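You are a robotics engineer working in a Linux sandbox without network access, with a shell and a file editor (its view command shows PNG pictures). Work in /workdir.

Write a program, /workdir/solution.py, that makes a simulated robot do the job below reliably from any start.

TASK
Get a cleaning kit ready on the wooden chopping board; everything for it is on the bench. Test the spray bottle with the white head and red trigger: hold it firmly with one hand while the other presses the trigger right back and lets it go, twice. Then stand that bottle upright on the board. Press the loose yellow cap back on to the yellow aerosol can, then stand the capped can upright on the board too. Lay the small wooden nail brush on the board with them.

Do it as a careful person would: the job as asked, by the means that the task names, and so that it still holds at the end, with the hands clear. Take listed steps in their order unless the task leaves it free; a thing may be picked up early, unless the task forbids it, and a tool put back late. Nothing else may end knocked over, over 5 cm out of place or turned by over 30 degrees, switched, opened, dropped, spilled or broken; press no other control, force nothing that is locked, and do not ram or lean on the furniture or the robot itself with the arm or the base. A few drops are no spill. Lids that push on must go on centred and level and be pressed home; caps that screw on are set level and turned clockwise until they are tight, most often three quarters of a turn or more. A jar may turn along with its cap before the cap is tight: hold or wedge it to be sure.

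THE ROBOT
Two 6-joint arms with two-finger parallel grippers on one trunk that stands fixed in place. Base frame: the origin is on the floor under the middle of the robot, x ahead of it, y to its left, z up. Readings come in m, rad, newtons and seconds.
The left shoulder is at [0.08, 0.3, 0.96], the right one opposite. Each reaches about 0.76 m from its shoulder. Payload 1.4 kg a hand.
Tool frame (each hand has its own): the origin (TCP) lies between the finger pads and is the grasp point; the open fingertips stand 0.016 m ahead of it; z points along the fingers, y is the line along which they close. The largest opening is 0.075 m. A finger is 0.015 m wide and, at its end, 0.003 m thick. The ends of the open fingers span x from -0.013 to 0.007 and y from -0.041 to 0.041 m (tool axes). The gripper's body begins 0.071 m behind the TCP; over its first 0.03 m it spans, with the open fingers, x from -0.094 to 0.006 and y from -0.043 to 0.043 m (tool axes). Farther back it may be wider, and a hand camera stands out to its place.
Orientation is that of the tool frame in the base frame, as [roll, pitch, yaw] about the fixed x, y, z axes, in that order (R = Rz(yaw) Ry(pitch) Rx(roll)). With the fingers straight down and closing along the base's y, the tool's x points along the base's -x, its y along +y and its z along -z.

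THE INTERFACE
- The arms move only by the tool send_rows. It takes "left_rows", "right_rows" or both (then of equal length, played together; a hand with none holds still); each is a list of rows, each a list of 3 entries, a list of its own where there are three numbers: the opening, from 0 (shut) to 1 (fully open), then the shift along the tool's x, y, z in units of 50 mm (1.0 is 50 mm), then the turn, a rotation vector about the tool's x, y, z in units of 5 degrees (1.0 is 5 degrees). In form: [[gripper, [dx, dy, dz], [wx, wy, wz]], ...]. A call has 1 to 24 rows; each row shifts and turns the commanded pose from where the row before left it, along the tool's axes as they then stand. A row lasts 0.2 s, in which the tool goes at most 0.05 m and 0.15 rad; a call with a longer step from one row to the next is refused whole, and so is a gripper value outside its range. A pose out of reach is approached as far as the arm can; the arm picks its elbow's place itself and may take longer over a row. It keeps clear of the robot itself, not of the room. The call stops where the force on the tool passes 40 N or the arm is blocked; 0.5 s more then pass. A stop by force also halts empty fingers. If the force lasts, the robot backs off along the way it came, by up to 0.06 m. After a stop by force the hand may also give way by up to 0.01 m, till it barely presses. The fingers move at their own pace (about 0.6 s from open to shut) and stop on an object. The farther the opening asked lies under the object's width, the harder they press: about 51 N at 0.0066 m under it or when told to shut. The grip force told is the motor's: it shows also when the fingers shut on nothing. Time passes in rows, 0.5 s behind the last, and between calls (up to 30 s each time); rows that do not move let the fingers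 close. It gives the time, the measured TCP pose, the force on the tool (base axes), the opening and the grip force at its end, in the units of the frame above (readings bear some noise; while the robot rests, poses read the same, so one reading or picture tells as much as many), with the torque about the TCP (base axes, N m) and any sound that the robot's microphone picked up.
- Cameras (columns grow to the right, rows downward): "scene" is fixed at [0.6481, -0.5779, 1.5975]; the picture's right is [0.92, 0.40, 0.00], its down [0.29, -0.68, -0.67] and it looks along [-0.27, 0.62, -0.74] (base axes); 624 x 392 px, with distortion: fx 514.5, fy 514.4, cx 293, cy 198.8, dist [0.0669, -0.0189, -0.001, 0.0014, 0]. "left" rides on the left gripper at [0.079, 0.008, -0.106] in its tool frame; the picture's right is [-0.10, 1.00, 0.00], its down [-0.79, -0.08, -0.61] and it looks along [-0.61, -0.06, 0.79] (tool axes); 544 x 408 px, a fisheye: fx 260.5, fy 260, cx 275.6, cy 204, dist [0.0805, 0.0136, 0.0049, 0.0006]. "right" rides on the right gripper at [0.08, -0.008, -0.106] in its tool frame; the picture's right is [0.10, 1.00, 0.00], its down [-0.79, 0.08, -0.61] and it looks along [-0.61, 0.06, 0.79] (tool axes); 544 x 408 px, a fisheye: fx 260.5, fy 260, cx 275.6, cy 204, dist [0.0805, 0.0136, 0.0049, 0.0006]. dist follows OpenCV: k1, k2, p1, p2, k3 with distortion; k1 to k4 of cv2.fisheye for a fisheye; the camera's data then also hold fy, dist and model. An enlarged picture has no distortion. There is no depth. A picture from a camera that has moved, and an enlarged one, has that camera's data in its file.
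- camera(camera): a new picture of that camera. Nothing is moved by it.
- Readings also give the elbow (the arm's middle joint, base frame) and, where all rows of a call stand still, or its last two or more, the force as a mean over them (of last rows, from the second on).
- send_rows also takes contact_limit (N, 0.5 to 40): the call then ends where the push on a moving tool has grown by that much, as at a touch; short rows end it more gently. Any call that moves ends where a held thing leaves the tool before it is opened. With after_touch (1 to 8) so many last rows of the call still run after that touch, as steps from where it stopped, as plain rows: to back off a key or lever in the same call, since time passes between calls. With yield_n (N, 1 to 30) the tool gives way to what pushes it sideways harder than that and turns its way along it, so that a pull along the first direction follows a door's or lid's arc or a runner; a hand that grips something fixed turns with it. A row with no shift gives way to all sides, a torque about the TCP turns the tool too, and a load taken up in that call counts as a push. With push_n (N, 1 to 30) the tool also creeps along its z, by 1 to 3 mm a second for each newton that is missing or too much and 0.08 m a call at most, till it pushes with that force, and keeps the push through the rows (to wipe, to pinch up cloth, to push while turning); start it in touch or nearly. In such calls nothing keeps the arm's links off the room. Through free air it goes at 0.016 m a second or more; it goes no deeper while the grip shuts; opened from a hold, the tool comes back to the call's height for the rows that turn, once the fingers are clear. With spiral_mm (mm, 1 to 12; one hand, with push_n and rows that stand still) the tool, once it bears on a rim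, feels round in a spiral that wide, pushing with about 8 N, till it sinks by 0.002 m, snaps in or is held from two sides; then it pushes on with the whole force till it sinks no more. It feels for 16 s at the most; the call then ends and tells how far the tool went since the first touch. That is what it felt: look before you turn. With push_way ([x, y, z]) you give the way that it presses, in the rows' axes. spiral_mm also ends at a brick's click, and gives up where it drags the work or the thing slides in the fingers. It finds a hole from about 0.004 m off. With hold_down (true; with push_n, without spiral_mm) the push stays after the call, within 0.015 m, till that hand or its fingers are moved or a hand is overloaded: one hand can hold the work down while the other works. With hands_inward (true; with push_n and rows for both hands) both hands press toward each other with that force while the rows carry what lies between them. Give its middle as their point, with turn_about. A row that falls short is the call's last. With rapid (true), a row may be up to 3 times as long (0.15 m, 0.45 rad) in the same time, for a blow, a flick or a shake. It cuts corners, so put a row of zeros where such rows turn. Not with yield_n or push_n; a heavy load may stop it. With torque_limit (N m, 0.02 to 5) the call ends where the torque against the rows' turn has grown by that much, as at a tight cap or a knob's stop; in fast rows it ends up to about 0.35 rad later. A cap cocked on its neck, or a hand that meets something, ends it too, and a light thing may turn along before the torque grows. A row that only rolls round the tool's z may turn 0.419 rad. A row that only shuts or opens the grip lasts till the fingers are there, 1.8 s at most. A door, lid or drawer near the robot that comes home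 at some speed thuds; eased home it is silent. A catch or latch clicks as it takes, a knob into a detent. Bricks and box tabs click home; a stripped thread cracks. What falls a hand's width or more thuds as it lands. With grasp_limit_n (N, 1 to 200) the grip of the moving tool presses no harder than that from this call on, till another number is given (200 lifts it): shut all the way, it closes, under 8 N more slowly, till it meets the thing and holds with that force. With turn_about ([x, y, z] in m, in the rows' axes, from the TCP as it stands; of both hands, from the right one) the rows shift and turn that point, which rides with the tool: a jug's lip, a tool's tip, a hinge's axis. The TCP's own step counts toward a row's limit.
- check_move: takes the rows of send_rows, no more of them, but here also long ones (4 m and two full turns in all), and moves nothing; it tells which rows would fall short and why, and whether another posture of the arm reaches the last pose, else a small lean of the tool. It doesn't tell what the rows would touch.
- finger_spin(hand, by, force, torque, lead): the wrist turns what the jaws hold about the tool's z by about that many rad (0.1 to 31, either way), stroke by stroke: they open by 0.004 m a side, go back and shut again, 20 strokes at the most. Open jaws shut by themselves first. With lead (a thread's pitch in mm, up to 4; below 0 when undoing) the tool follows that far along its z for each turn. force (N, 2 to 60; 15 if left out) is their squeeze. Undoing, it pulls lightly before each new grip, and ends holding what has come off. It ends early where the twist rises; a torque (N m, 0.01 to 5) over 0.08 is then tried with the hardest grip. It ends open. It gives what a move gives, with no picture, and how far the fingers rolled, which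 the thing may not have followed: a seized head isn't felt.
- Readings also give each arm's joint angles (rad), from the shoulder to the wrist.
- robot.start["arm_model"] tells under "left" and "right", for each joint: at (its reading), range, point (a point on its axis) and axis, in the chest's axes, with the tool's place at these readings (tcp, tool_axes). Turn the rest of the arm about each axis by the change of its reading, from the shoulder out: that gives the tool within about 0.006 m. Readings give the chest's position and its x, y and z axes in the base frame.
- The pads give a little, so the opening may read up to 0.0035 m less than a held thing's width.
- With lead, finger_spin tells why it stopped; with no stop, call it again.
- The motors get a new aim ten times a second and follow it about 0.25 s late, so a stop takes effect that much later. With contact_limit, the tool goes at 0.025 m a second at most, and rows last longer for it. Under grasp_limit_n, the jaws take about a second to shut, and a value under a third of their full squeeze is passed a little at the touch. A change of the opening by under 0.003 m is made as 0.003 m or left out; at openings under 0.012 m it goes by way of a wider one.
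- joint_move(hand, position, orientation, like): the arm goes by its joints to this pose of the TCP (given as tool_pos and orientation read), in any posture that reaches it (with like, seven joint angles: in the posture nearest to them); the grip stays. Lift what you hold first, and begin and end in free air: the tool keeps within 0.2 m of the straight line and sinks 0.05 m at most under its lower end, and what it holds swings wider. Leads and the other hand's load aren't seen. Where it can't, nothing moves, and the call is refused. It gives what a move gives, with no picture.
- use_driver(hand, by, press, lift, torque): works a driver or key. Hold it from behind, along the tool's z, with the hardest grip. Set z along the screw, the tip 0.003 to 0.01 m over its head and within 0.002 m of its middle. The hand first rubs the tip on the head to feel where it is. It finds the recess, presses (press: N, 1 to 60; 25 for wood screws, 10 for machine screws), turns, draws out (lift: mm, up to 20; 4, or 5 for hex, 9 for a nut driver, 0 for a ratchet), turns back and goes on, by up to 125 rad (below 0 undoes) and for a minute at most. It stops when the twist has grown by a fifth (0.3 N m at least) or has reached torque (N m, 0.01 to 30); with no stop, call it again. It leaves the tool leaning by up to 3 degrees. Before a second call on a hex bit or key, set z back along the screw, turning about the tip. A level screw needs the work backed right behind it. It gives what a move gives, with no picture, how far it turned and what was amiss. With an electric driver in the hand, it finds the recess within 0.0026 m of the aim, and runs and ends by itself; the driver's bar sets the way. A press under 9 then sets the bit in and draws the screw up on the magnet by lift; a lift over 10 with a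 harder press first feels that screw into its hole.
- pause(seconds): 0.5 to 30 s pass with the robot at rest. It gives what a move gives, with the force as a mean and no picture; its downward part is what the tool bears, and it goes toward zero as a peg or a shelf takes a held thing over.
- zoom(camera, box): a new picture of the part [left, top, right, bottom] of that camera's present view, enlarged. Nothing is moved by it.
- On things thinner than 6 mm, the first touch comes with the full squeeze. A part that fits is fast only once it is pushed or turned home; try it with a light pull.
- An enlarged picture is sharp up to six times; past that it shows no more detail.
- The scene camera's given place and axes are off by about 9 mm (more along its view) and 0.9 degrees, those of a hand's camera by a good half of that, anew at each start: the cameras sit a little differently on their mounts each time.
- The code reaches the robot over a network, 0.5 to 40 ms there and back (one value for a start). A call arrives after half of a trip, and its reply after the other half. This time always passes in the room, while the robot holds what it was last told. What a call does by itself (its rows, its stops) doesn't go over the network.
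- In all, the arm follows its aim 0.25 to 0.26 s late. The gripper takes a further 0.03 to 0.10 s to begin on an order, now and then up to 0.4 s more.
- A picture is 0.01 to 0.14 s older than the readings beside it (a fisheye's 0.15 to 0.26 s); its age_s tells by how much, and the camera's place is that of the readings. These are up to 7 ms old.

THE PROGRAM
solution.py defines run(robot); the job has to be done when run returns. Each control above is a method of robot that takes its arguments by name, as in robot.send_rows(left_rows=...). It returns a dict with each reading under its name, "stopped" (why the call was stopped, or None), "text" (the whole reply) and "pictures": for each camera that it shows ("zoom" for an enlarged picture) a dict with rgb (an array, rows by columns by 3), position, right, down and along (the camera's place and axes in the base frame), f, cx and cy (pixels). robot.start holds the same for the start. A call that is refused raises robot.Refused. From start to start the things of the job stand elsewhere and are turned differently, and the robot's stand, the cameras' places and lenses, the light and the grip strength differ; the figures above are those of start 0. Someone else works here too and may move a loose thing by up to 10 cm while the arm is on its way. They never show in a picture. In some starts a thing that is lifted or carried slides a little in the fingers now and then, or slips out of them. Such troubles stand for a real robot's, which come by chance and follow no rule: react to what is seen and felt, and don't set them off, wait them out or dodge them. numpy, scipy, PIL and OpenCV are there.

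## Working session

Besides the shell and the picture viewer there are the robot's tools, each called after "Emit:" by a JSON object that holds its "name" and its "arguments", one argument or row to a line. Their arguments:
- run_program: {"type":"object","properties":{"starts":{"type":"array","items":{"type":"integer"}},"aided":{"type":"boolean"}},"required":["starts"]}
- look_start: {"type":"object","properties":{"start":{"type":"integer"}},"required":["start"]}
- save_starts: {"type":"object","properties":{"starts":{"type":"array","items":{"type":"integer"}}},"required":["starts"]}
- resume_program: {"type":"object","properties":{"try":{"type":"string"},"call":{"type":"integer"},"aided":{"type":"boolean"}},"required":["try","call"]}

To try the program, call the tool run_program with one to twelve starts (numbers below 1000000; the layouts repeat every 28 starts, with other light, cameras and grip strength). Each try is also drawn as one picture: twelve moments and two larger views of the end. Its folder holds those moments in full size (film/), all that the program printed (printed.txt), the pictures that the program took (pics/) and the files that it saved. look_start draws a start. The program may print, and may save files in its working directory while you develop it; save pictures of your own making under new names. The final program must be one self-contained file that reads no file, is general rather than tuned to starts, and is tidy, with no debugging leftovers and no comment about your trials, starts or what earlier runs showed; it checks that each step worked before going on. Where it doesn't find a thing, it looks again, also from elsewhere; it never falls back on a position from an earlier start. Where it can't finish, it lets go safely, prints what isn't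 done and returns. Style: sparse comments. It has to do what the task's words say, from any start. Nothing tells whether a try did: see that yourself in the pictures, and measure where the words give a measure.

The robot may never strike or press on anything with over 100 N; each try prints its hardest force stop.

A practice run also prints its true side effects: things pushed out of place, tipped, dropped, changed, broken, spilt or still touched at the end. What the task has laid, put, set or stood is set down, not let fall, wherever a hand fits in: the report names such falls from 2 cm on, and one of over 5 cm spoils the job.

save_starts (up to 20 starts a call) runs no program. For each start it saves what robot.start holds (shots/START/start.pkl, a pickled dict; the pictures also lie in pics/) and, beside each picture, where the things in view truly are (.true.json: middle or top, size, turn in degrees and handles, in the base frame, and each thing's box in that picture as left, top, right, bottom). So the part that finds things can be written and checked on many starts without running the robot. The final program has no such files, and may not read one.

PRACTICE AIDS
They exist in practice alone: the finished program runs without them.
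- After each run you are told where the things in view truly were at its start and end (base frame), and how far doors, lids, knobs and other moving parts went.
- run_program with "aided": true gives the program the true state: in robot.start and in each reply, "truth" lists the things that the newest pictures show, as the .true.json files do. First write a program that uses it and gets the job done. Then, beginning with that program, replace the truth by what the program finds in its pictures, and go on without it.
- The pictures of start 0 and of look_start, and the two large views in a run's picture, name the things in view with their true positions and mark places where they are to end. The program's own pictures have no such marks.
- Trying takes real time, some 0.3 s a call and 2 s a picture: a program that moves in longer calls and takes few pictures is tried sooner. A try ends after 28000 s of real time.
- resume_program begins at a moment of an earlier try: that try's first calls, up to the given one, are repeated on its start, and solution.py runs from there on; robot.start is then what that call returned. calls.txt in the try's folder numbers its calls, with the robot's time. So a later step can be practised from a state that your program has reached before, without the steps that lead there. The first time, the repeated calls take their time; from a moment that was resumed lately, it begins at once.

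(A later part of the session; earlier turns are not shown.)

```bash
cd /workdir && ls -la . src dev && wc -l src/*.py && cat src/a_core.py
```

```text
.:
total 48
drwxr-xr-x 10 agent agent 4096 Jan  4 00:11 .
drwxr-xr-x 22 root  root  4096 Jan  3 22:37 ..
drwxr-xr-x  2 agent agent 4096 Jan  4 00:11 data
drwxr-xr-x  3 agent agent 4096 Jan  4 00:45 dev
drwxr-xr-x  2 agent agent 4096 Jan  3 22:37 pics
drwxr-xr-x 27 agent agent 4096 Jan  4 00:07 runs
drwxr-xr-x 42 agent agent 4096 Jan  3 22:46 shots
-rw-r--r--  1 agent agent 1210 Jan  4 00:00 solution.py
drwxr-xr-x  2 agent agent 4096 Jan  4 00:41 src
drwxr-xr-x  3 agent agent 4096 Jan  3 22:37 start0
drwxr-xr-x  2 agent agent 4096 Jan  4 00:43 tmp

dev:
total 180
drwxr-xr-x  3 agent agent  4096 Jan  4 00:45 .
drwxr-xr-x 10 agent agent  4096 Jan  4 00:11 ..
drwxr-xr-x  2 agent agent  4096 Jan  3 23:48 __pycache__
-rw-r--r--  1 agent agent  5687 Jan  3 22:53 ba.py
-rw-r--r--  1 agent agent    40 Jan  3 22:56 build.sh
-rw-r--r--  1 agent agent   740 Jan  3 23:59 calls.py
-rw-r--r--  1 agent agent  1070 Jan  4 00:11 data.py
-rw-r--r--  1 agent agent   284 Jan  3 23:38 ed.py
-rw-r--r--  1 agent agent  2170 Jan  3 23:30 exp.py
-rw-r--r--  1 agent agent  2759 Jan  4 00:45 fake.py
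-rwxr-xr-x  1 agent agent   204 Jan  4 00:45 fk
-rw-r--r--  1 agent agent  1484 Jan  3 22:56 harness.py
-rw-r--r--  1 agent agent  5531 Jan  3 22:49 lib.py
-rw-r--r--  1 agent agent  1370 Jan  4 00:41 lost.py
-rw-r--r--  1 agent agent   867 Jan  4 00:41 lost2.py
-rw-r--r--  1 agent agent 70400 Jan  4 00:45 main.py
-rw-r--r--  1 agent agent  2392 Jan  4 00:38 pd.py
-rwxr-xr-x  1 agent agent   230 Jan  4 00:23 py
-rw-r--r--  1 agent agent  1221 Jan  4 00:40 search.py
-rw-r--r--  1 agent agent  1813 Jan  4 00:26 shape.py
-rw-r--r--  1 agent agent   837 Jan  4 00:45 sim.py
-rw-r--r--  1 agent agent   295 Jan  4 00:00 sol_stub.py
-rw-r--r--  1 agent agent  1865 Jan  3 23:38 stub.py
-rw-r--r--  1 agent agent  1218 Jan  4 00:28 track.py
-rw-r--r--  1 agent agent  1144 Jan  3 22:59 viz.py
-rw-r--r--  1 agent agent   313 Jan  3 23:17 zs.py

src:
total 88
drwxr-xr-x  2 agent agent  4096 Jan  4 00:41 .
drwxr-xr-x 10 agent agent  4096 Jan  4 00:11 ..
-rw-r--r--  1 agent agent 20143 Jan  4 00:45 a_core.py
-rw-r--r--  1 agent agent  7103 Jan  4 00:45 b_things.py
-rw-r--r--  1 agent agent  6472 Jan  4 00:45 c_motion.py
-rw-r--r--  1 agent agent  4372 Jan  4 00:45 d_room.py
-rw-r--r--  1 agent agent 12816 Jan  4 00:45 e_eyes.py
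-rw-r--r--  1 agent agent 19494 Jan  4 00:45 f_job.py
  456 src/a_core.py
  124 src/b_things.py
  132 src/c_motion.py
   91 src/d_room.py
  230 src/e_eyes.py
  401 src/f_job.py
 1434 total
"""Gets the cleaning kit ready: tests the spray bottle, caps the can, and puts both and the brush on the board."""
from contextlib import suppress
from itertools import product

import cv2
import numpy as np
from scipy.linalg import block_diag
from scipy.ndimage import gaussian_filter, maximum_filter
from scipy.sparse import coo_matrix
from scipy.sparse.csgraph import connected_components, dijkstra
from scipy.spatial.distance import cdist
from scipy.spatial.transform import Rotation

X, Y, Z = np.eye(3)


# ---------------------------------------------------------------- geometry

def unit(v):
    return v / (np.linalg.norm(v, axis=-1, keepdims=True) + 1e-12)


def turn(vector):
    return Rotation.from_rotvec(vector).as_matrix()


def turn_vector(matrix):
    return Rotation.from_matrix(matrix).as_rotvec()


def cross_matrix(v):
    return np.cross(np.eye(3), v[..., None, :])


def bearing(v):
    return np.degrees(np.arctan2(v[1], v[0]))


def wrap(degrees, period=360):
    return (degrees + period / 2) % period - period / 2


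class Pose:
    def __init__(self, p=(0, 0, 0), R=np.eye(3)):
        self.p, self.R = np.array(p, float), np.array(R, float)

    def __matmul__(self, other):
        return Pose(self(other.p), self.R @ other.R)

    def __call__(self, points):
        return np.asarray(points) @ self.R.T + self.p

    def inverse(self):
        return Pose(-self.R.T @ self.p, self.R.T)

    def local(self, points):
        return (np.asarray(points) - self.p) @ self.R

    def moved(self, shift, rotation=(0, 0, 0)):
        return Pose(self.p + shift, turn(rotation) @ self.R)

    def back(self, distance):
        return self.moved(-distance * self.R[:, 2])

    def toward(self, other, part):
        return self.moved(part * (other.p - self.p), part * turn_vector(other.R @ self.R.T))

    def gap(self, other):
        return np.linalg.norm(other.p - self.p), np.linalg.norm(turn_vector(other.R @ self.R.T))

    @property
    def yaw(self):
        return bearing(self.R[:, 0])

    @property
    def tilt(self):
        return np.degrees(np.arccos(np.clip(self.R[2, 2], -1, 1)))


def upright(p, yaw=0.0):
    return Pose(p, turn(Z * np.radians(yaw)))


def pointing(heading, dip, roll=0.0):
    """Tool axes for fingers that point along a heading and dip below the level (degrees)."""
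    return turn(Z * np.radians(heading)) @ turn(Y * np.radians(90 + dip)) @ turn(Z * np.radians(roll))


# ---------------------------------------------------------------- arms

LINKS = np.array([[.02, 0, 0], [0, 0, .264], [-.06, 0, .245], [0, 0, .074], [0, 0, 0], [.0445, 0, .166]])
AXES = np.array([Z, Y, Y, Y, -X, Z])
LOWEST = np.array([-2.5, -1.53, .45, -1.53, -1.53, -2.05])
HIGHEST = np.array([2.5, 2.05, 3.0, 1.53, 1.53, 2.05])
STIFFNESS = np.array([80, 80, 80, 10, 10, 10.])
FRICTION = np.array([.004, .010, .011, .008, .006, .006])  # how far a moving joint trails its aim
FULL_OPENING = .075
FINGERTIP = np.array([.005, 0, .016])


def balls(*rows):
    """Rows of balls from a first to a last one (x, y, z and radius in mm), with their number."""
    return np.vstack([np.linspace(first, last, count) for first, last, count in rows]) / 1000


LINK_BALLS = [(1, balls(((0, 0, 50, 42), (0, 0, 264, 48), 5))),
              (2, balls(((-50, 0, 30, 42), (-60, 0, 245, 36), 6))),
              (3, balls(((-35, 0, 35, 34), (-60, 0, 74, 40), 2))),
              (6, balls(((-44, 0, -168, 34), (-44, 0, -110, 33), 3))),
              (6, balls(*[((x, -36, -82, 13), (x, 36, -82, 13), 4) for x in (-6, -45, -84)])),
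              (6, balls(((0, 0, -122, 9), (64, 0, -124, 11), 5)))]
FINGER_BALLS = balls(((4, 2, 13, 3), (-3, 14, -62, 12), 7), ((-3, 2, 13, 3), (-50, 8, -44, 8), 6),
                     ((-30, 14, -60, 12), (-88, 14, -64, 12), 4))


def chain(base, q):
    """Places and axes of the links, for any array of postures."""
    q = np.asarray(q)
    p, R, places, frames = base.p + np.zeros(q.shape[:-1] + (3,)), base.R, [], []
    for j, (K, link) in enumerate(zip(cross_matrix(AXES), LINKS)):
        angle = q[..., j, None, None]
        R = R @ (np.eye(3) + np.sin(angle) * K + (1 - np.cos(angle)) * (K @ K))
        places.append(p)
        frames.append(R)
        p = p + R @ link
    return places + [p], frames + [R]


def tool_pose(base, q):
    places, frames = chain(base, q)
    return Pose(places[-1], frames[-1])


def posture(base, tool):
    """Joint angles for a tool pose; out of reach, the elbow comes out straight."""
    tool = base.inverse() @ tool
    wrist = tool(-LINKS[5])
    swing = np.arctan2(wrist[1], wrist[0])
    c, s = np.cos(swing), np.sin(swing)
    x, _, z = tool.R.T @ [[c, -s, 0], [s, c, 0], [0, 0, 1]]
    dip = np.arctan2(-z[2], z[0])
    x0 = np.array([-np.sin(dip), 0, -np.cos(dip)])
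    out = np.hypot(*wrist[:2]) - LINKS[0, 0] - LINKS[3, 2] * np.cos(dip)
    up = wrist[2] + LINKS[3, 2] * np.sin(dip)
    upper, fore = np.linalg.norm(LINKS[1:3], axis=1)
    bend = np.arccos(np.clip((out ** 2 + up ** 2 - upper ** 2 - fore ** 2) / (2 * upper * fore), -1, 1))
    shoulder = np.arctan2(out, up) - np.arctan2(fore * np.sin(bend), upper + fore * np.cos(bend))
    elbow = bend - np.arctan2(LINKS[2, 0], LINKS[2, 2])
    return np.array([swing, shoulder, elbow, dip + np.pi / 2 - shoulder - elbow,
                     np.arcsin(np.clip(z[1], -1, 1)), np.arctan2(np.cross(x0, x) @ z, x0 @ x)])


def jacobian(base, q, point):
    places, frames = chain(base, q)
    axes = np.array([R @ axis for R, axis in zip(frames, AXES)])
    return np.c_[np.cross(axes, point - np.array(places[:6])), axes].T


class Arm:
    """One arm: its errors as far as they are known, its last readings, and what it holds."""

    # joint zeros, the camera's mount (shift, turn), the whole arm about its first tool position (shift, turn)
    ERROR_SPREAD = [.005] * 3 + [.045] * 3 + [.004, .004, .008] + [.006] * 3 + [.003] * 3 + [.006] * 3

    def __init__(self, name, start):
        self.name, self.side = name, 1 if name == "left" else -1
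        shoulder = np.array(start["arm_model"][name]["point"][0]) * [1, 1, 0]
        self.given_base = Pose(shoulder + np.round(start["chest position"], 2))
        self.read(start)
        self.command, self.opening, self.stopped = self.reading, 1.0, False
        self.anchor = self.reading.p
        self.anchor_by_joint = jacobian(self.given_base, posture(self.given_base, self.reading), self.anchor)[:3]
        self.play = np.zeros(6)
        self.set_errors(np.zeros(len(self.ERROR_SPREAD)))
        self.given_mount, self.pictures = Pose(), 0
        self.note_mount(View(start["pictures"][name]).given)
        self.cast = np.zeros(3, np.float32)
        self.near = self.held = self.grasp = self.gripped_at = None
        self.load = 0.0

    def set_errors(self, errors):
        self.offsets, (mount_shift, mount_turn, shift, tilt) = errors[:6], errors[6:].reshape(4, 3)
        self.mount_error = Pose(mount_shift, turn(mount_turn))
        anchor = self.anchor + shift - self.anchor_by_joint @ self.offsets
        self.base = Pose(anchor, turn(tilt)) @ Pose(-self.anchor) @ self.given_base

    def read(self, reply):
        angles = reply[f"{self.name}_orientation"]
        self.reading = Pose(reply[f"{self.name}_tool_pos"], Rotation.from_euler("xyz", angles).as_matrix())
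        self.width = reply[f"{self.name}_gripper_width"]

    def hold(self, thing):
        """Shutting, the fingers centre a thing and turn its flat sides to their own."""
        grasp = self.pose.inverse() @ thing.pose
        if thing.period:
            grasp = Pose(R=turn(np.cross(grasp.R[:, 1], Y) * np.sign(grasp.R[1, 1]))) @ grasp
        self.grasp = grasp.moved(-Y * grasp(grasp.inverse().p * Z))
        self.held, self.gripped_at = thing, self.grasp.inverse().p

    def bringing(self, place):
        return place @ self.grasp.inverse()

    def check_hold(self):
        thing = self.held
        if thing:
            thing.pose = self.pose @ self.grasp
            if self.width < thing.width - .012:
                self.held, self.load = None, 0.0
                raise Unfinished(f"the {thing.name} slipped out of the fingers")

    def note_mount(self, camera):
        self.pictures += 1
        self.given_mount = self.given_mount.toward(self.reading.inverse() @ camera, 1 / self.pictures)

    def forward(self, q):
        return tool_pose(self.base, q)

    def posture(self, pose):
        return posture(self.base, pose)

    def slack(self, q):
        """How far the nearest joint stays from its end; below zero the posture is out of reach."""
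        return np.minimum(q - self.offsets - LOWEST, HIGHEST + self.offsets - q).min(axis=-1)

    def aim_for(self, q):
        return tool_pose(self.given_base, np.clip(q - self.offsets - self.play, LOWEST, HIGHEST))

    @property
    def aimed(self):
        return posture(self.given_base, self.command) + self.offsets + self.play

    @property
    def q(self):
        return posture(self.given_base, self.reading) + self.offsets + self.play

    @property
    def pose(self):
        return self.forward(self.q)

    @property
    def mount(self):
        return self.given_mount @ self.mount_error

    def solids(self, q, width, loaded=False):
        """The arm as groups of balls: their centres and their radii."""
        places, frames = chain(self.base, q)
        groups = LINK_BALLS + [(6, (FINGER_BALLS + [0, width / 2, 0, 0]) * [1, side, 1, 1]) for side in (1, -1)]
        groups.append((6, np.array([[*self.mount(-.014 * Z), .022]])))
        if loaded and self.held:
            groups.append((6, np.pad(self.grasp(self.held.shell), ((0, 0), (0, 1)))))
        return [(places[link][..., None, :] + group[:, :3] @ frames[link].mT, group[:, 3]) for link, group in groups]

    def balls(self, q, width=None, loaded=True):
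        centres, radii = zip(*self.solids(q, self.width if width is None else width, loaded))
        return np.concatenate(centres, axis=-2), np.concatenate(radii)

    def give(self, q):
        """How far the soft joints must be aimed past q for each newton of load."""
        point = self.grasp(self.held.middle) if self.held else FINGERTIP
        return jacobian(self.base, q, self.forward(q)(point))[2] / STIFFNESS

    def lean(self, q):
        return self.load * self.give(q)

    @property
    def lead(self):
        return self.aimed - self.q - self.lean(self.q)


# ---------------------------------------------------------------- cameras

class View:
    """A picture, with the lens and the best known pose of its camera."""

    def __init__(self, picture, arm=None):
        self.rgb, self.arm = np.ascontiguousarray(picture["rgb"]), arm
        axes = np.array([picture["right"], picture["down"], picture["along"]]).T
        self.given = self.pose = Pose(picture["position"], Rotation.from_matrix(axes).as_matrix())
        self.f = np.array([picture["f"], picture.get("fy", picture["f"])])
        self.centre = np.array([picture["cx"], picture["cy"]])
        self.fisheye = picture.get("model") == "fisheye"
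        self.dist = np.array(picture.get("dist", np.zeros(5)), float)
        self.size = np.array(self.rgb.shape[1::-1])
        self.play = np.zeros(6)

    def update(self):
        """Places a hand's camera by the arm's errors; gives how its pose changes with them."""
        arm = self.arm
        q = posture(arm.given_base, self.given @ arm.given_mount.inverse()) + arm.offsets + self.play
        self.pose = arm.forward(q) @ arm.mount
        by_play = jacobian(arm.base, q, self.pose.p)
        by_error = np.c_[by_play, block_diag(self.pose.R, self.pose.R), np.eye(6)]
        by_error[:3, :6] -= arm.anchor_by_joint
        by_error[:3, -3:] = cross_matrix(arm.anchor - self.pose.p)
        return by_play, by_error

    def project(self, points):
        x, y, z = np.moveaxis(self.pose.local(points), -1, 0)
        k = self.dist
        if self.fisheye:
            r = np.hypot(x, y) + 1e-12
            angle = np.minimum(np.arctan2(r, z), 1.7)
            scale = angle * np.polyval([*k[::-1], 1], angle ** 2) / r
            u, v = x * scale, y * scale
        else:
            x, y = x / np.maximum(z, .005), y / np.maximum(z, .005)
            r2 = np.minimum(x * x + y * y, 1)
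            scale = 1 + r2 * (k[0] + r2 * (k[1] + r2 * k[4]))
            u = x * scale + 2 * k[2] * x * y + k[3] * (r2 + 2 * x * x)
            v = y * scale + 2 * k[3] * x * y + k[2] * (r2 + 2 * y * y)
        return np.stack([u, v], axis=-1) * self.f + self.centre

    def rays(self, pixels):
        """Lines of sight in the camera's own axes."""
        undistort = cv2.fisheye.undistortPoints if self.fisheye else cv2.undistortPoints
        flat = undistort(((pixels - self.centre) / self.f)[:, None], np.eye(3), self.dist)[:, 0]
        return unit(np.c_[flat, np.ones(len(flat))])

    def find_features(self):
        grey = cv2.cvtColor(self.rgb, cv2.COLOR_RGB2GRAY)
        gripper = cv2.morphologyEx(np.uint8(self.rgb.max(axis=2) < 70), cv2.MORPH_OPEN, np.ones((5, 5)))
        gripper[:int(.4 * len(gripper))] = 0
        keys, marks = cv2.SIFT_create(1300, contrastThreshold=.012).detectAndCompute(
            grey, 1 - cv2.dilate(gripper, np.ones((13, 13))))
        if len(keys) < 2:
            keys, marks = [cv2.KeyPoint(*self.centre, 1)] * 2, np.ones((2, 128), np.float32)
        self.pixels = np.array([key.pt for key in keys]) - .25
        self.marks = np.sqrt(marks / marks.sum(axis=1, keepdims=True))
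        self.sights = self.rays(self.pixels)


def best_pairs(likeness):
    j = likeness.argmax(axis=1)
    i = np.arange(len(j))
    second, first = np.partition(likeness, -2, axis=1)[:, -2:].T
    keep = (likeness.argmax(axis=0)[j] == i) & (1 - first < .64 * (1 - second)) & (first > .85)
    return i[keep], j[keep]


def match(a, b):
    likeness = a.marks @ b.marks.T
    planes = unit(np.cross(a.sights @ a.pose.R.T, b.pose.p - a.pose.p))
    likeness[np.abs(np.float32(planes) @ np.float32(b.pose.R @ b.sights.T)) > .25] = 0
    i, j = best_pairs(likeness)
    keep = np.linalg.norm(a.pixels[i] - b.pixels[j], axis=1) > 2
    i, j = i[keep], j[keep]
    if len(i) >= 15:
        _, keep = cv2.findEssentialMat(a.sights[i, :2] / a.sights[i, 2:], b.sights[j, :2] / b.sights[j, 2:],
                                       np.eye(3), cv2.USAC_ACCURATE, .999, .005)
        if keep is not None and keep.sum() >= 15:
            return i[keep[:, 0] > 0], j[keep[:, 0] > 0]
    return i[:0], j[:0]


def sight_errors(points, places, axes, sights, f):
    """Misses in pixels, and how they change with the points and with the cameras' poses."""
    across = unit(np.cross(sights, Y))
    basis = f * np.stack([across, np.cross(sights, across)], axis=1) @ np.swapaxes(axes, -1, -2)
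    depth = np.linalg.norm(points - places, axis=1)
    way = unit(points - places)
    miss = basis @ way[..., None]
    by_point = (basis - miss * way[:, None]) / depth[:, None, None]
    return miss, by_point, np.concatenate([-by_point, basis @ cross_matrix(way)], axis=2), depth


def sum_by(index, values, shape):
    total = np.zeros(shape + values.shape[1:])
    np.add.at(total, index, values)
    return total


class Landmarks:
    """Points of the room seen by both hands. Adjusting them calibrates the joints and the cameras' mounts."""

    PLAY_SPREAD = np.full(6, .003)

    def __init__(self, views, arms):
        for view in views:
            view.find_features()
        first = np.cumsum([0] + [len(view.pixels) for view in views])
        links = np.hstack([np.array(match(views[a], views[b])) + first[[a, b], None]
                           for a in range(len(views)) for b in range(a)])
        labels = connected_components(coo_matrix((np.ones(links.shape[1]), links), (first[-1],) * 2), False)[1]
        used = np.bincount(labels)[labels] > 1
        if used.sum() < 300:
            raise Unfinished("too few landmarks to calibrate the arms by")
        seer = np.repeat(np.arange(len(views)), np.diff(first))[used]
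        point = np.unique(labels[used], return_inverse=True)[1]
        points, miss, spread = self.adjust(views, arms, seer, point, np.vstack([v.sights for v in views])[used])
        sure = (np.bincount(point, miss < 1) >= 3) & (spread < .03)
        kept = sure[point] & (miss < 1)
        self.points, self.marks = points[point[kept]], np.vstack([v.marks for v in views])[used][kept]
        self.cloud = points[sure & (spread < .005)]

    def adjust(self, views, arms, seer, point, sights):
        n, m, k = point.max() + 1, len(views), len(Arm.ERROR_SPREAD)
        spread = np.r_[Arm.ERROR_SPREAD * 2, np.tile(self.PLAY_SPREAD, m)]
        errors, points = np.zeros(len(spread)), None
        for step in range(28):
            by_error = np.zeros((m, 6, len(errors)))
            for i, view in enumerate(views):
                of_arm, own = k * arms.index(view.arm) + np.arange(k), 2 * k + 6 * i + np.arange(6)
                view.arm.set_errors(errors[of_arm])
                view.play = errors[own]
                by_error[i][:, own], by_error[i][:, of_arm] = view.update()
            by_error = by_error.reshape(6 * m, -1)
            places, axes = np.array([v.pose.p for v in views])[seer], np.array([v.pose.R for v in views])[seer]
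            if points is None:
                way = axes @ sights[..., None]
                off_line = np.eye(3) - .997 * way @ way.mT
                points = np.linalg.solve(sum_by(point, off_line, (n,)),
                                         sum_by(point, off_line @ (places[..., None] + .7 * way), (n,)))[..., 0]
            miss, by_point, by_pose, depth = sight_errors(points[point], places, axes, sights, views[0].f[0])
            scale = max(.7, 25 * .75 ** step)
            weight = 3 / (scale ** 2 + miss.mT @ miss)
            damping = 2 * np.eye(3) / depth[:, None, None] ** 2
            point_cov = np.linalg.inv(sum_by(point, weight * by_point.mT @ by_point + damping, (n,)))
            point_slope = sum_by(point, weight * by_point.mT @ miss, (n,))
            coupling = sum_by((point, seer), weight * by_pose.mT @ by_point, (n, m)).reshape(n, 6 * m, 3)
            gain = coupling @ point_cov
            curve = block_diag(*sum_by(seer, weight * by_pose.mT @ by_pose, (m,)))
            curve -= np.tensordot(gain, coupling, ([0, 2], [0, 2]))
            slope = sum_by(seer, weight * by_pose.mT @ miss, (m,)).ravel() - (gain @ point_slope).sum(axis=0)[:, 0]
            change = -np.linalg.solve(by_error.T @ curve @ by_error + np.diag(spread ** -2),
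                                      by_error.T @ slope + errors / spread ** 2)
            shift = -(point_cov @ (point_slope + coupling.mT @ (by_error @ change)[:, None]))[..., 0]
            errors = errors + change
            points += shift / np.maximum(1, np.linalg.norm(shift, axis=1, keepdims=True) / .2)
        return points, np.linalg.norm(miss[..., 0], axis=1), np.sqrt(np.trace(point_cov, axis1=1, axis2=2))

    def locate(self, view):
        """Corrects a new view for the joints' play."""
        view.update()
        view.find_features()
        expected = unit(view.pose.local(self.points))
        ahead = np.flatnonzero(expected[:, 2] > .4)
        if len(ahead) < 20:
            return
        likeness = view.marks @ self.marks[ahead].T
        likeness[np.float32(view.sights) @ np.float32(expected[ahead].T) < np.cos(.03)] = 0
        i = np.flatnonzero(likeness.max(axis=1) > .9)
        points = self.points[ahead[likeness[i].argmax(axis=1)]]
        if len(i) < 15:
            return
        for scale in (4, 2, 1, 1, .8, .8):
            by_play, _ = view.update()
            miss, _, by_pose, _ = sight_errors(points, view.pose.p, view.pose.R, view.sights[i], view.f[0])
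            J, weight = by_pose @ by_play, 1 / (scale ** 2 + miss.mT @ miss)
            view.play = view.play - np.linalg.solve(
                (weight * J.mT @ J).sum(axis=0) + np.diag(self.PLAY_SPREAD ** -2),
                (weight * J.mT @ miss).sum(axis=0)[:, 0] + view.play / self.PLAY_SPREAD ** 2)
        view.update()


class Unfinished(Exception):
    """A step can't be done."""
```

```bash
cd /workdir && cat src/b_things.py src/c_motion.py src/d_room.py
```

```text
# ---------------------------------------------------------------- things

BOARD_TOP = .022
CAP_SEAT = .204

# How strongly a colour shows: weights of log red, green and blue, and the least and the most that counts.
COLOURS = {"yellow": ([-1.5, 3, -1.5], .15, .7), "red": ([2, -3, 1], .2, 1), "tan": ([1, 0, -1], -.3, .3),
           "white": ([.4, 0, .6], 0, 20), "brown": ([2, -2.5, -.7], -20, 0), "wood": ([4, 0, -4], -9, 9),
           "planed": ([5, 0, -2.5], 0, 20), "any": ([0, 0, 0], 0, 0)}
BENCH_HUE = [.13, 0, -.19]
TELLING = ("yellow", "red", "tan", "brown")


def outside(a, b):
    return np.hypot(np.maximum(a, 0), np.maximum(b, 0)) + np.minimum(np.maximum(a, b), 0)


class Part:
    """A solid given by its level sections: height, least x, greatest x and half width, in mm."""

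    def __init__(self, colour, roundness, *sections, ends=(1, 1), top="any"):
        self.colour, self.top, self.roundness = colour, top, roundness
        self.z, low, high, wide = np.array(sections, float).T / 1000
        self.sections = (low + high) / 2, (high - low) / 2, wide
        angles = (np.arange(96) + .5) * np.pi / 48
        ring = np.array([(1 - roundness) * np.sign(v) + roundness * v for v in (np.cos(angles), np.sin(angles))])
        lengths = np.hypot(*(ring - np.roll(ring, 1, axis=1)) * [[self.sections[1].max()], [wide.max()]])
        spaced = np.linspace(0, lengths.sum(), int(np.clip(lengths.sum() / .004, 16, 120)), endpoint=False)
        u, v = (np.interp(spaced, np.cumsum(lengths), side, period=lengths.sum()) for side in ring)
        z = np.unique(np.hstack([np.linspace(a, b, int((b - a) / .004) + 2) for a, b in zip(self.z, self.z[1:])]))
        x, long, wide = self.section(z[:, None])
        self.rings = rings = np.stack(np.broadcast_arrays(x + long * u, wide * v, z[:, None]), axis=-1)

        along = np.roll(rings, -1, axis=1) - rings
        sides = unit(np.cross(along[1:] + along[:-1], np.diff(rings + along / 2, axis=0)))
        faces = np.concatenate([sides[:1], sides, sides[-1:]])
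        faces[0], faces[-1] = -Z if ends[0] else faces[0], Z if ends[1] else faces[-1]
        self.edges = np.concatenate([rings + along / 2, (rings[1:] + rings[:-1]) / 2]).reshape(-1, 3)
        self.faces = np.concatenate([faces[:-1], sides, faces[1:], np.roll(sides, 1, axis=1)]).reshape(2, -1, 3)

    def section(self, z):
        return [np.interp(z, self.z, values) for values in self.sections]

    def level_distance(self, x, y, z):
        middle, long, wide = self.section(z)
        corner = self.roundness * np.minimum(long, wide)
        return outside(np.abs(x - middle) - long + corner, np.abs(y) - wide + corner) - corner

    def distance(self, points):
        x, y, z = np.moveaxis(points, -1, 0)
        return outside(self.level_distance(x, y, z), np.maximum(self.z[0] - z, z - self.z[-1]))

    def outline(self, eye):
        """Points on the silhouette and on creases as an eye sees them, their normals, and which are silhouette."""
        away = (self.faces * (self.edges - eye)).sum(axis=2)
        silhouette = away[0] * away[1] < 0
        on = silhouette | ((self.faces.prod(axis=0).sum(axis=1) < .3) & (away[0] < 0))
        normals = (self.faces[0].T * away[1] - self.faces[1].T * away[0]) * np.sign(away[1])
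        return self.edges[on], unit(normals.T[on]), silhouette[on]


class Thing:
    """Its origin is the middle of its foot; it looks the same after a turn by its period."""

    def __init__(self, name, parts, period, middle=0.0, weight=0.0, width=0.0, squeeze=200, leeway=.012):
        self.name, self.period, self.middle, self.flat = name, period, middle * Z, not middle
        self.weight, self.width, self.squeeze, self.leeway = weight, width, squeeze, leeway
        self.opening = min(width + .025, FULL_OPENING)
        self.pose, self.doubt = None, np.inf
        self.build(parts)

    def build(self, parts):
        self.parts = parts
        self.shell = np.vstack([part.rings[[*range(0, len(part.rings) - 1, 8), -1], ::4].reshape(-1, 3)
                                for part in parts])

    def distance(self, points, pose=None):
        local = (pose or self.pose).local(points)
        distance = np.linalg.norm(local - np.clip(local, self.shell.min(axis=0), self.shell.max(axis=0)), axis=-1)
        near = distance < .05
        distance[near] = np.min([part.distance(local[near]) for part in self.parts], axis=0)
        return distance

    def outline(self, pose, eye):
        """The unhidden edges for an eye: points, outward normals, and the colours inside."""
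        eye = pose.local(eye)
        edges = [(points, normals, np.where(silhouette, part.colour, part.top)) for part in self.parts if part.colour
                 for points, normals, silhouette in [part.outline(eye)]]
        points, normals, colours = map(np.concatenate, zip(*edges))
        gaps = self.distance(points + np.geomspace(.001, .1, 12)[:, None, None] * unit(eye - points), Pose())
        seen = gaps.min(axis=0) > np.minimum(gaps[0], 0) - .0015
        return pose(points[seen]), normals[seen] @ pose.R.T, colours[seen]


def turned(colour, *profile, **options):
    return Part(colour, 1, *[(z, -radius, radius, radius) for z, radius in profile], **options)


BOTTLE = [Part("any", .8, (0, -43, 43, 24), (5, -45, 45, 26.5), (88, -45, 45, 26.5), (104, -41, 42.5, 25), ends=(1, 0)),
          Part("tan", .8, (104, -41, 42.5, 25), (118, -31.5, 40, 23), (128, -22.5, 36.5, 21.5), (138, -14, 34.5, 20),
               (148, -7, 34.5, 18.5), (158, -1, 38, 17.5), (173, 7, 43, 16), (180, 12, 37.5, 14), ends=(0, 0)),
          Part("white", 1, (184, 10, 41, 16), (202, 10, 41, 16)),
          Part("white", .4, (216, -14, 57, 11.5), (222, -18, 59, 13), (236, -16, 56, 11.5), (240.5, -2, 52, 9.5)),
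          Part("red", .3, (219.5, -30, -19, 8), (235, -30, -19, 8)),
          Part("red", .3, (173, -27, -19.5, 6), (197, -19, -10, 7.5), (216, -15, -3, 7.5), ends=(1, 0))]
CAN = [turned("any", (0, 27), (4, 27.5), ends=(1, 0)), turned("white", (4, 27.5), (31.5, 27.5)),
       turned("any", (31.5, 27.5), (62, 27.5), ends=(0, 0)), turned("yellow", (62, 26.7), (199, 26.7), ends=(0, 1)),
       turned("any", (199, 28), (202.5, 28), (203, 24.5), (212, 21), (218, 13.5), ends=(0, 0)),
       turned("white", (223, 8), (233.5, 8))]
CAP = [turned("yellow", (1, 27.5), (39.5, 27.3))]
CAPPED_CAN = CAN[:4] + [turned("yellow", (204, 27.2), (243, 27))]
BRUSH = [Part(None, .3, (0, -43, 43, 14), (14, -43, 43, 14)),
         Part("brown", .35, (14, -46, 46, 17), (16, -47, 47, 17.5), (30, -47, 47, 17.5), (34, -44, 44, 14))]
BOARD = [Part("wood", .12, (1, -129.5, 129.5, 89.5), (21, -129.5, 129.5, 89.5), top="planed")]


def make_things():
    return (Thing("can", CAN, 0, middle=.1, weight=3.3, width=.055, leeway=.03),
            Thing("spray bottle", BOTTLE, 360, middle=.07, weight=2.2, width=.053, squeeze=30),
            Thing("cap", CAP, 0, middle=.02, weight=.1, width=.055, squeeze=15, leeway=.009),
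            Thing("nail brush", BRUSH, 180, middle=.02, weight=.4, width=.035),
            Thing("board", BOARD, 180))


# ---------------------------------------------------------------- moving

SURVEY = [(.30, .30, .98, 0, 78, 0), (.30, .44, 1.03, 40, 45, 0), (.34, .50, 1.10, 10, 15, 0),
          (.36, .42, 1.17, 20, 42, 0), (.33, .30, 1.16, 0, 54, 45), (.52, .32, 1.22, 35, 22, 0),
          (.45, .27, 1.19, 22, 45, -35), (.40, .18, 1.18, 20, 50, 0), (.36, .12, 1.19, 0, 25, 0),
          (.29, .13, 1.07, -5, 48, 0), (.29, .27, 1.13, 18, 54, 0)]


class Body:
    """Moves the arms in true coordinates and takes their pictures."""

    def __init__(self, robot):
        self.robot = robot
        self.arms = self.left, self.right = [Arm(name, robot.start) for name in ("left", "right")]
        self.landmarks = None
        self.heard = ""

    def send(self, aims, rest=0, **options):
        """Plays commanded poses, {arm: poses}; tells why it was stopped, if it was."""
        count = max(map(len, aims.values())) + rest
        aims = {arm: (poses + (poses[-1:] or [arm.command]) * count)[:count] for arm, poses in aims.items()}
        for first in range(0, count, 24):
            ways = {arm: [arm.command] + poses[first:first + 24] for arm, poses in aims.items()}
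            rows = {f"{arm.name}_rows": [[arm.opening, (a.local(b.p) / .05).tolist(),
                                          (np.degrees(turn_vector(a.R.T @ b.R)) / 5).tolist()]
                                         for a, b in zip(way, way[1:])] for arm, way in ways.items()}
            reply = self.robot.send_rows(**rows, **options)
            self.heard += reply["text"]
            for arm in self.arms:
                arm.read(reply)
            for arm, way in ways.items():
                arm.command = arm.reading if reply["stopped"] else way[-1]
                arm.stopped |= bool(reply["stopped"])
            for arm in self.arms:
                arm.check_hold()
            if reply["stopped"]:
                return reply["stopped"]
        return None

    def line(self, arm, start, goal):
        distance, angle = start.gap(goal)
        count = int(max(distance / .01, angle / .05)) + 2
        return np.array([arm.posture(start.toward(goal, part)) for part in np.linspace(0, 1, count)])

    def aims_along(self, arm, path, speed):
        """Commanded poses that take an arm through these postures, allowing for load and friction."""
        poses = [arm.forward(q) for q in path]
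        steps = np.array([a.gap(b) for a, b in zip(poses, poses[1:])]) / [.2 * speed, min(.09, .9 * speed)]
        time = np.r_[0, np.cumsum(steps.max(axis=1) + 1e-6)]
        part = np.linspace(0, 1, int(time[-1]) + 3)
        eased = time[-1] * (part - .45 * np.sin(2 * np.pi * part) / (2 * np.pi))
        qs = np.array([np.interp(eased, time, joint) for joint in path.T]).T
        aims, lead = [], np.clip(arm.lead, -FRICTION, FRICTION)
        for before, q in zip(qs, qs[1:]):
            lead = np.clip(lead + 4 * (q - before), -FRICTION, FRICTION)
            aims += steps_to(aims[-1] if aims else arm.command, arm.aim_for(q + lead + arm.lean(q)))
        return aims

    def follow(self, paths, speed=.15, rest=0):
        return self.send({arm: self.aims_along(arm, path, speed) for arm, path in paths.items()}, rest)

    def straight(self, arm, *goals, speed=.06, rest=0):
        path = np.vstack([self.line(arm, a, b) for a, b in zip((arm.pose, *goals), goals)])
        return self.follow({arm: path}, speed, rest)

    def relax(self, arm):
        """In free air a joint's aim can't lie farther off than friction allows; a stop may have shifted it."""
        if arm.stopped:
            arm.command = arm.aim_for(arm.q + arm.lean(arm.q) + np.clip(arm.lead, -FRICTION, FRICTION))
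            arm.stopped = False

    def settle(self, arm, goal, within, tries=3):
        wanted = arm.posture(goal)
        for _ in range(tries):
            distance, angle = arm.pose.gap(goal)
            if distance < within and angle < 10 * within:
                break
            error = wanted - arm.q
            take_up = np.sign(error) * np.maximum(.6 * FRICTION - np.sign(error) * arm.lead, 0) * (np.abs(error) > .002)
            self.send({arm: steps_to(arm.command, arm.aim_for(arm.aimed + error + take_up))})

    def bear(self, arm, load, q=None, rows=3, rest=0):
        """Changes the upward force at the tool without moving it; below zero it presses down."""
        q = arm.q if q is None else q
        start, arm.load = arm.aimed, load
        return self.send({arm: [arm.aim_for(aim) for aim in np.linspace(start, q + arm.lean(q), rows + 1)[1:]]}, rest)

    def weigh(self, arm):
        give = arm.give(arm.q) / FRICTION
        arm.load = np.clip(arm.load + give @ (arm.lead / FRICTION) / (give @ give), .5 * arm.load, 2 * arm.load)

    def grip(self, arm, width, force=200):
        arm.opening = float(np.clip(width / FULL_OPENING, 0, 1))
        self.send({arm: []}, rest=4, grasp_limit_n=force)

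    def look(self, arm):
        view = View(self.robot.camera(camera=arm.name)["pictures"][arm.name], arm)
        if self.landmarks:
            self.landmarks.locate(view)
            arm.play = view.play
        else:
            arm.note_mount(view.given)
        view.solids = [group for each in self.arms for group in each.solids(each.q, each.width)]
        return view

    def enlarge(self, view, points, border=12):
        pixels = view.project(points)
        low, high = np.clip([pixels.min(axis=0) - border, pixels.max(axis=0) + border], 0, view.size)
        if (high - low).min() < border or (high - low).max() > 250:
            return view
        reply = self.robot.zoom(camera=view.arm.name, box=[int(v) for v in (*low, *high)])
        close = View(reply["pictures"]["zoom"], view.arm)
        close.pose, close.solids = view.pose, view.solids
        return close

    def survey(self):
        views = []
        for x, y, z, inward, dip, roll in SURVEY:
            self.follow({arm: self.line(arm, arm.pose, Pose([x, arm.side * y, z],
                                                            pointing(-arm.side * inward, dip, -arm.side * roll)))
                         for arm in self.arms}, rest=1)
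            views += [self.look(arm) for arm in self.arms]
        self.landmarks = Landmarks(views, self.arms)
        return views


def steps_to(start, goal):
    distance, angle = start.gap(goal)
    count = int(max(distance / .048, angle / .145)) + 1
    return [start.toward(goal, (i + 1) / count) for i in range(count)]


# ---------------------------------------------------------------- finding ways

def between(a, b, step=.025):
    return np.linspace(a, b, int(np.abs((b - a) * [1, 1, 1, .6, .5, .3]).max() / step) + 2)


class Room:
    """What the arms have to keep clear of."""

    MARGIN = .018

    def __init__(self, arms, things):
        self.arms, self.things, self.bench = arms, things, None
        self.random = np.random.default_rng(0)

    def holder(self, thing):
        return next((arm for arm in self.arms if arm.held is thing), None)

    def resting(self, points):
        """The points of the bench or the board below these."""
        board, height = self.things[-1], np.full(points.shape[:-1], self.bench)
        if board.pose:
            x, y, _ = np.moveaxis(board.pose.local(points), -1, 0)
            height += BOARD_TOP * (board.parts[0].level_distance(x, y, 0) < 0)
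        return np.concatenate([points[..., :2], height[..., None]], axis=-1)

    def clearances(self, arm, path, width=None, ignore=()):
        """The gap to each obstacle (rows) at each posture (columns)."""
        centres, radii = arm.balls(np.atleast_2d(path), width)
        gaps = [centres[..., 2] - self.bench]
        gaps += [thing.distance(centres) for thing in self.things if thing.pose and thing not in (arm.held, *ignore)]
        for other in self.arms:
            if other not in (arm, *ignore):
                others, sizes = other.balls(other.q)
                apart = cdist(centres.reshape(-1, 3), others[sizes > 0]) - sizes[sizes > 0]
                gaps.append(apart.min(axis=1).reshape(centres.shape[:2]) - .02)
        own = np.hypot(*(centres[:, 11:, :2] - arm.base.p[:2]).T).T - radii[11:] - .08
        return np.vstack([(np.array(gaps) - radii).min(axis=2), own.min(axis=1)])

    def route(self, arm, goal, start=None, ignore=()):
        """A free way between two poses of the tool, as postures; a load is kept upright and low."""
        start = start or arm.pose
        ends = np.array([arm.posture(start), arm.posture(goal)])
        if arm.slack(ends[1]) < 0:
            return None
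        at_ends = self.clearances(arm, ends, ignore=ignore)

        def free(path):
            away = cdist([start.p, goal.p], chain(arm.base, path)[0][-1])
            wanted = np.minimum(self.MARGIN, (at_ends[:, :, None] - .002 + .15 * away).min(axis=1))
            return (self.clearances(arm, path, ignore=ignore) > wanted).all(axis=0)

        def search(nodes, stride):
            places = chain(arm.base, nodes)[0][-1]
            height = np.maximum(places[:, 2] - places[[0, -1], 2].min(), 0) * (6 if arm.held else 0)
            length = cdist(places, places) + .06 * cdist(nodes, nodes) + .005
            cost, checked = length * (1 + length / stride) * (1 + height + height[:, None]), set()
            while len(checked) < 200:
                after = dijkstra(cost, indices=len(nodes) - 1, return_predecessors=True)[1]
                if after[0] < 0:
                    break
                way = [0]
                while after[way[-1]] >= 0:
                    way.append(after[way[-1]])
                for a, b in set(zip(way, way[1:])) - checked:
                    checked.add((a, b))
                    if not free(between(nodes[a], nodes[b])).all():
                        cost[a, b] = cost[b, a] = 0
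                if cost[way[:-1], way[1:]].all():
                    return nodes[way]
            return None

        for count in (0, 150, 400, 900):
            nodes = np.array([ends[0], *(arm.posture(self.waypoint(arm, start, goal)) for _ in range(count)), ends[1]])
            usable = (arm.slack(nodes) > .02) & free(nodes)
            usable[[0, -1]] = True
            way = search(nodes[usable], .05)
            if way is not None:
                way = search(way, np.inf)
                return np.vstack([between(a, b) for a, b in zip(way, way[1:])])
        return None

    def waypoint(self, arm, start, goal):
        normal = self.random.normal
        part, height, spread = np.clip(self.random.uniform(-.15, 1.15, 3), 0, 1)
        pose = start.toward(goal, part)
        pose.p[2] = start.toward(goal, height).p[2]
        tipped = np.zeros(3) if arm.held else pose.R[:, 1] * normal(0, .3)
        return pose.moved(spread * normal([-.03, 0, .05], [.09, .07, .1]), spread * (tipped + Z * normal(0, .3)))
```

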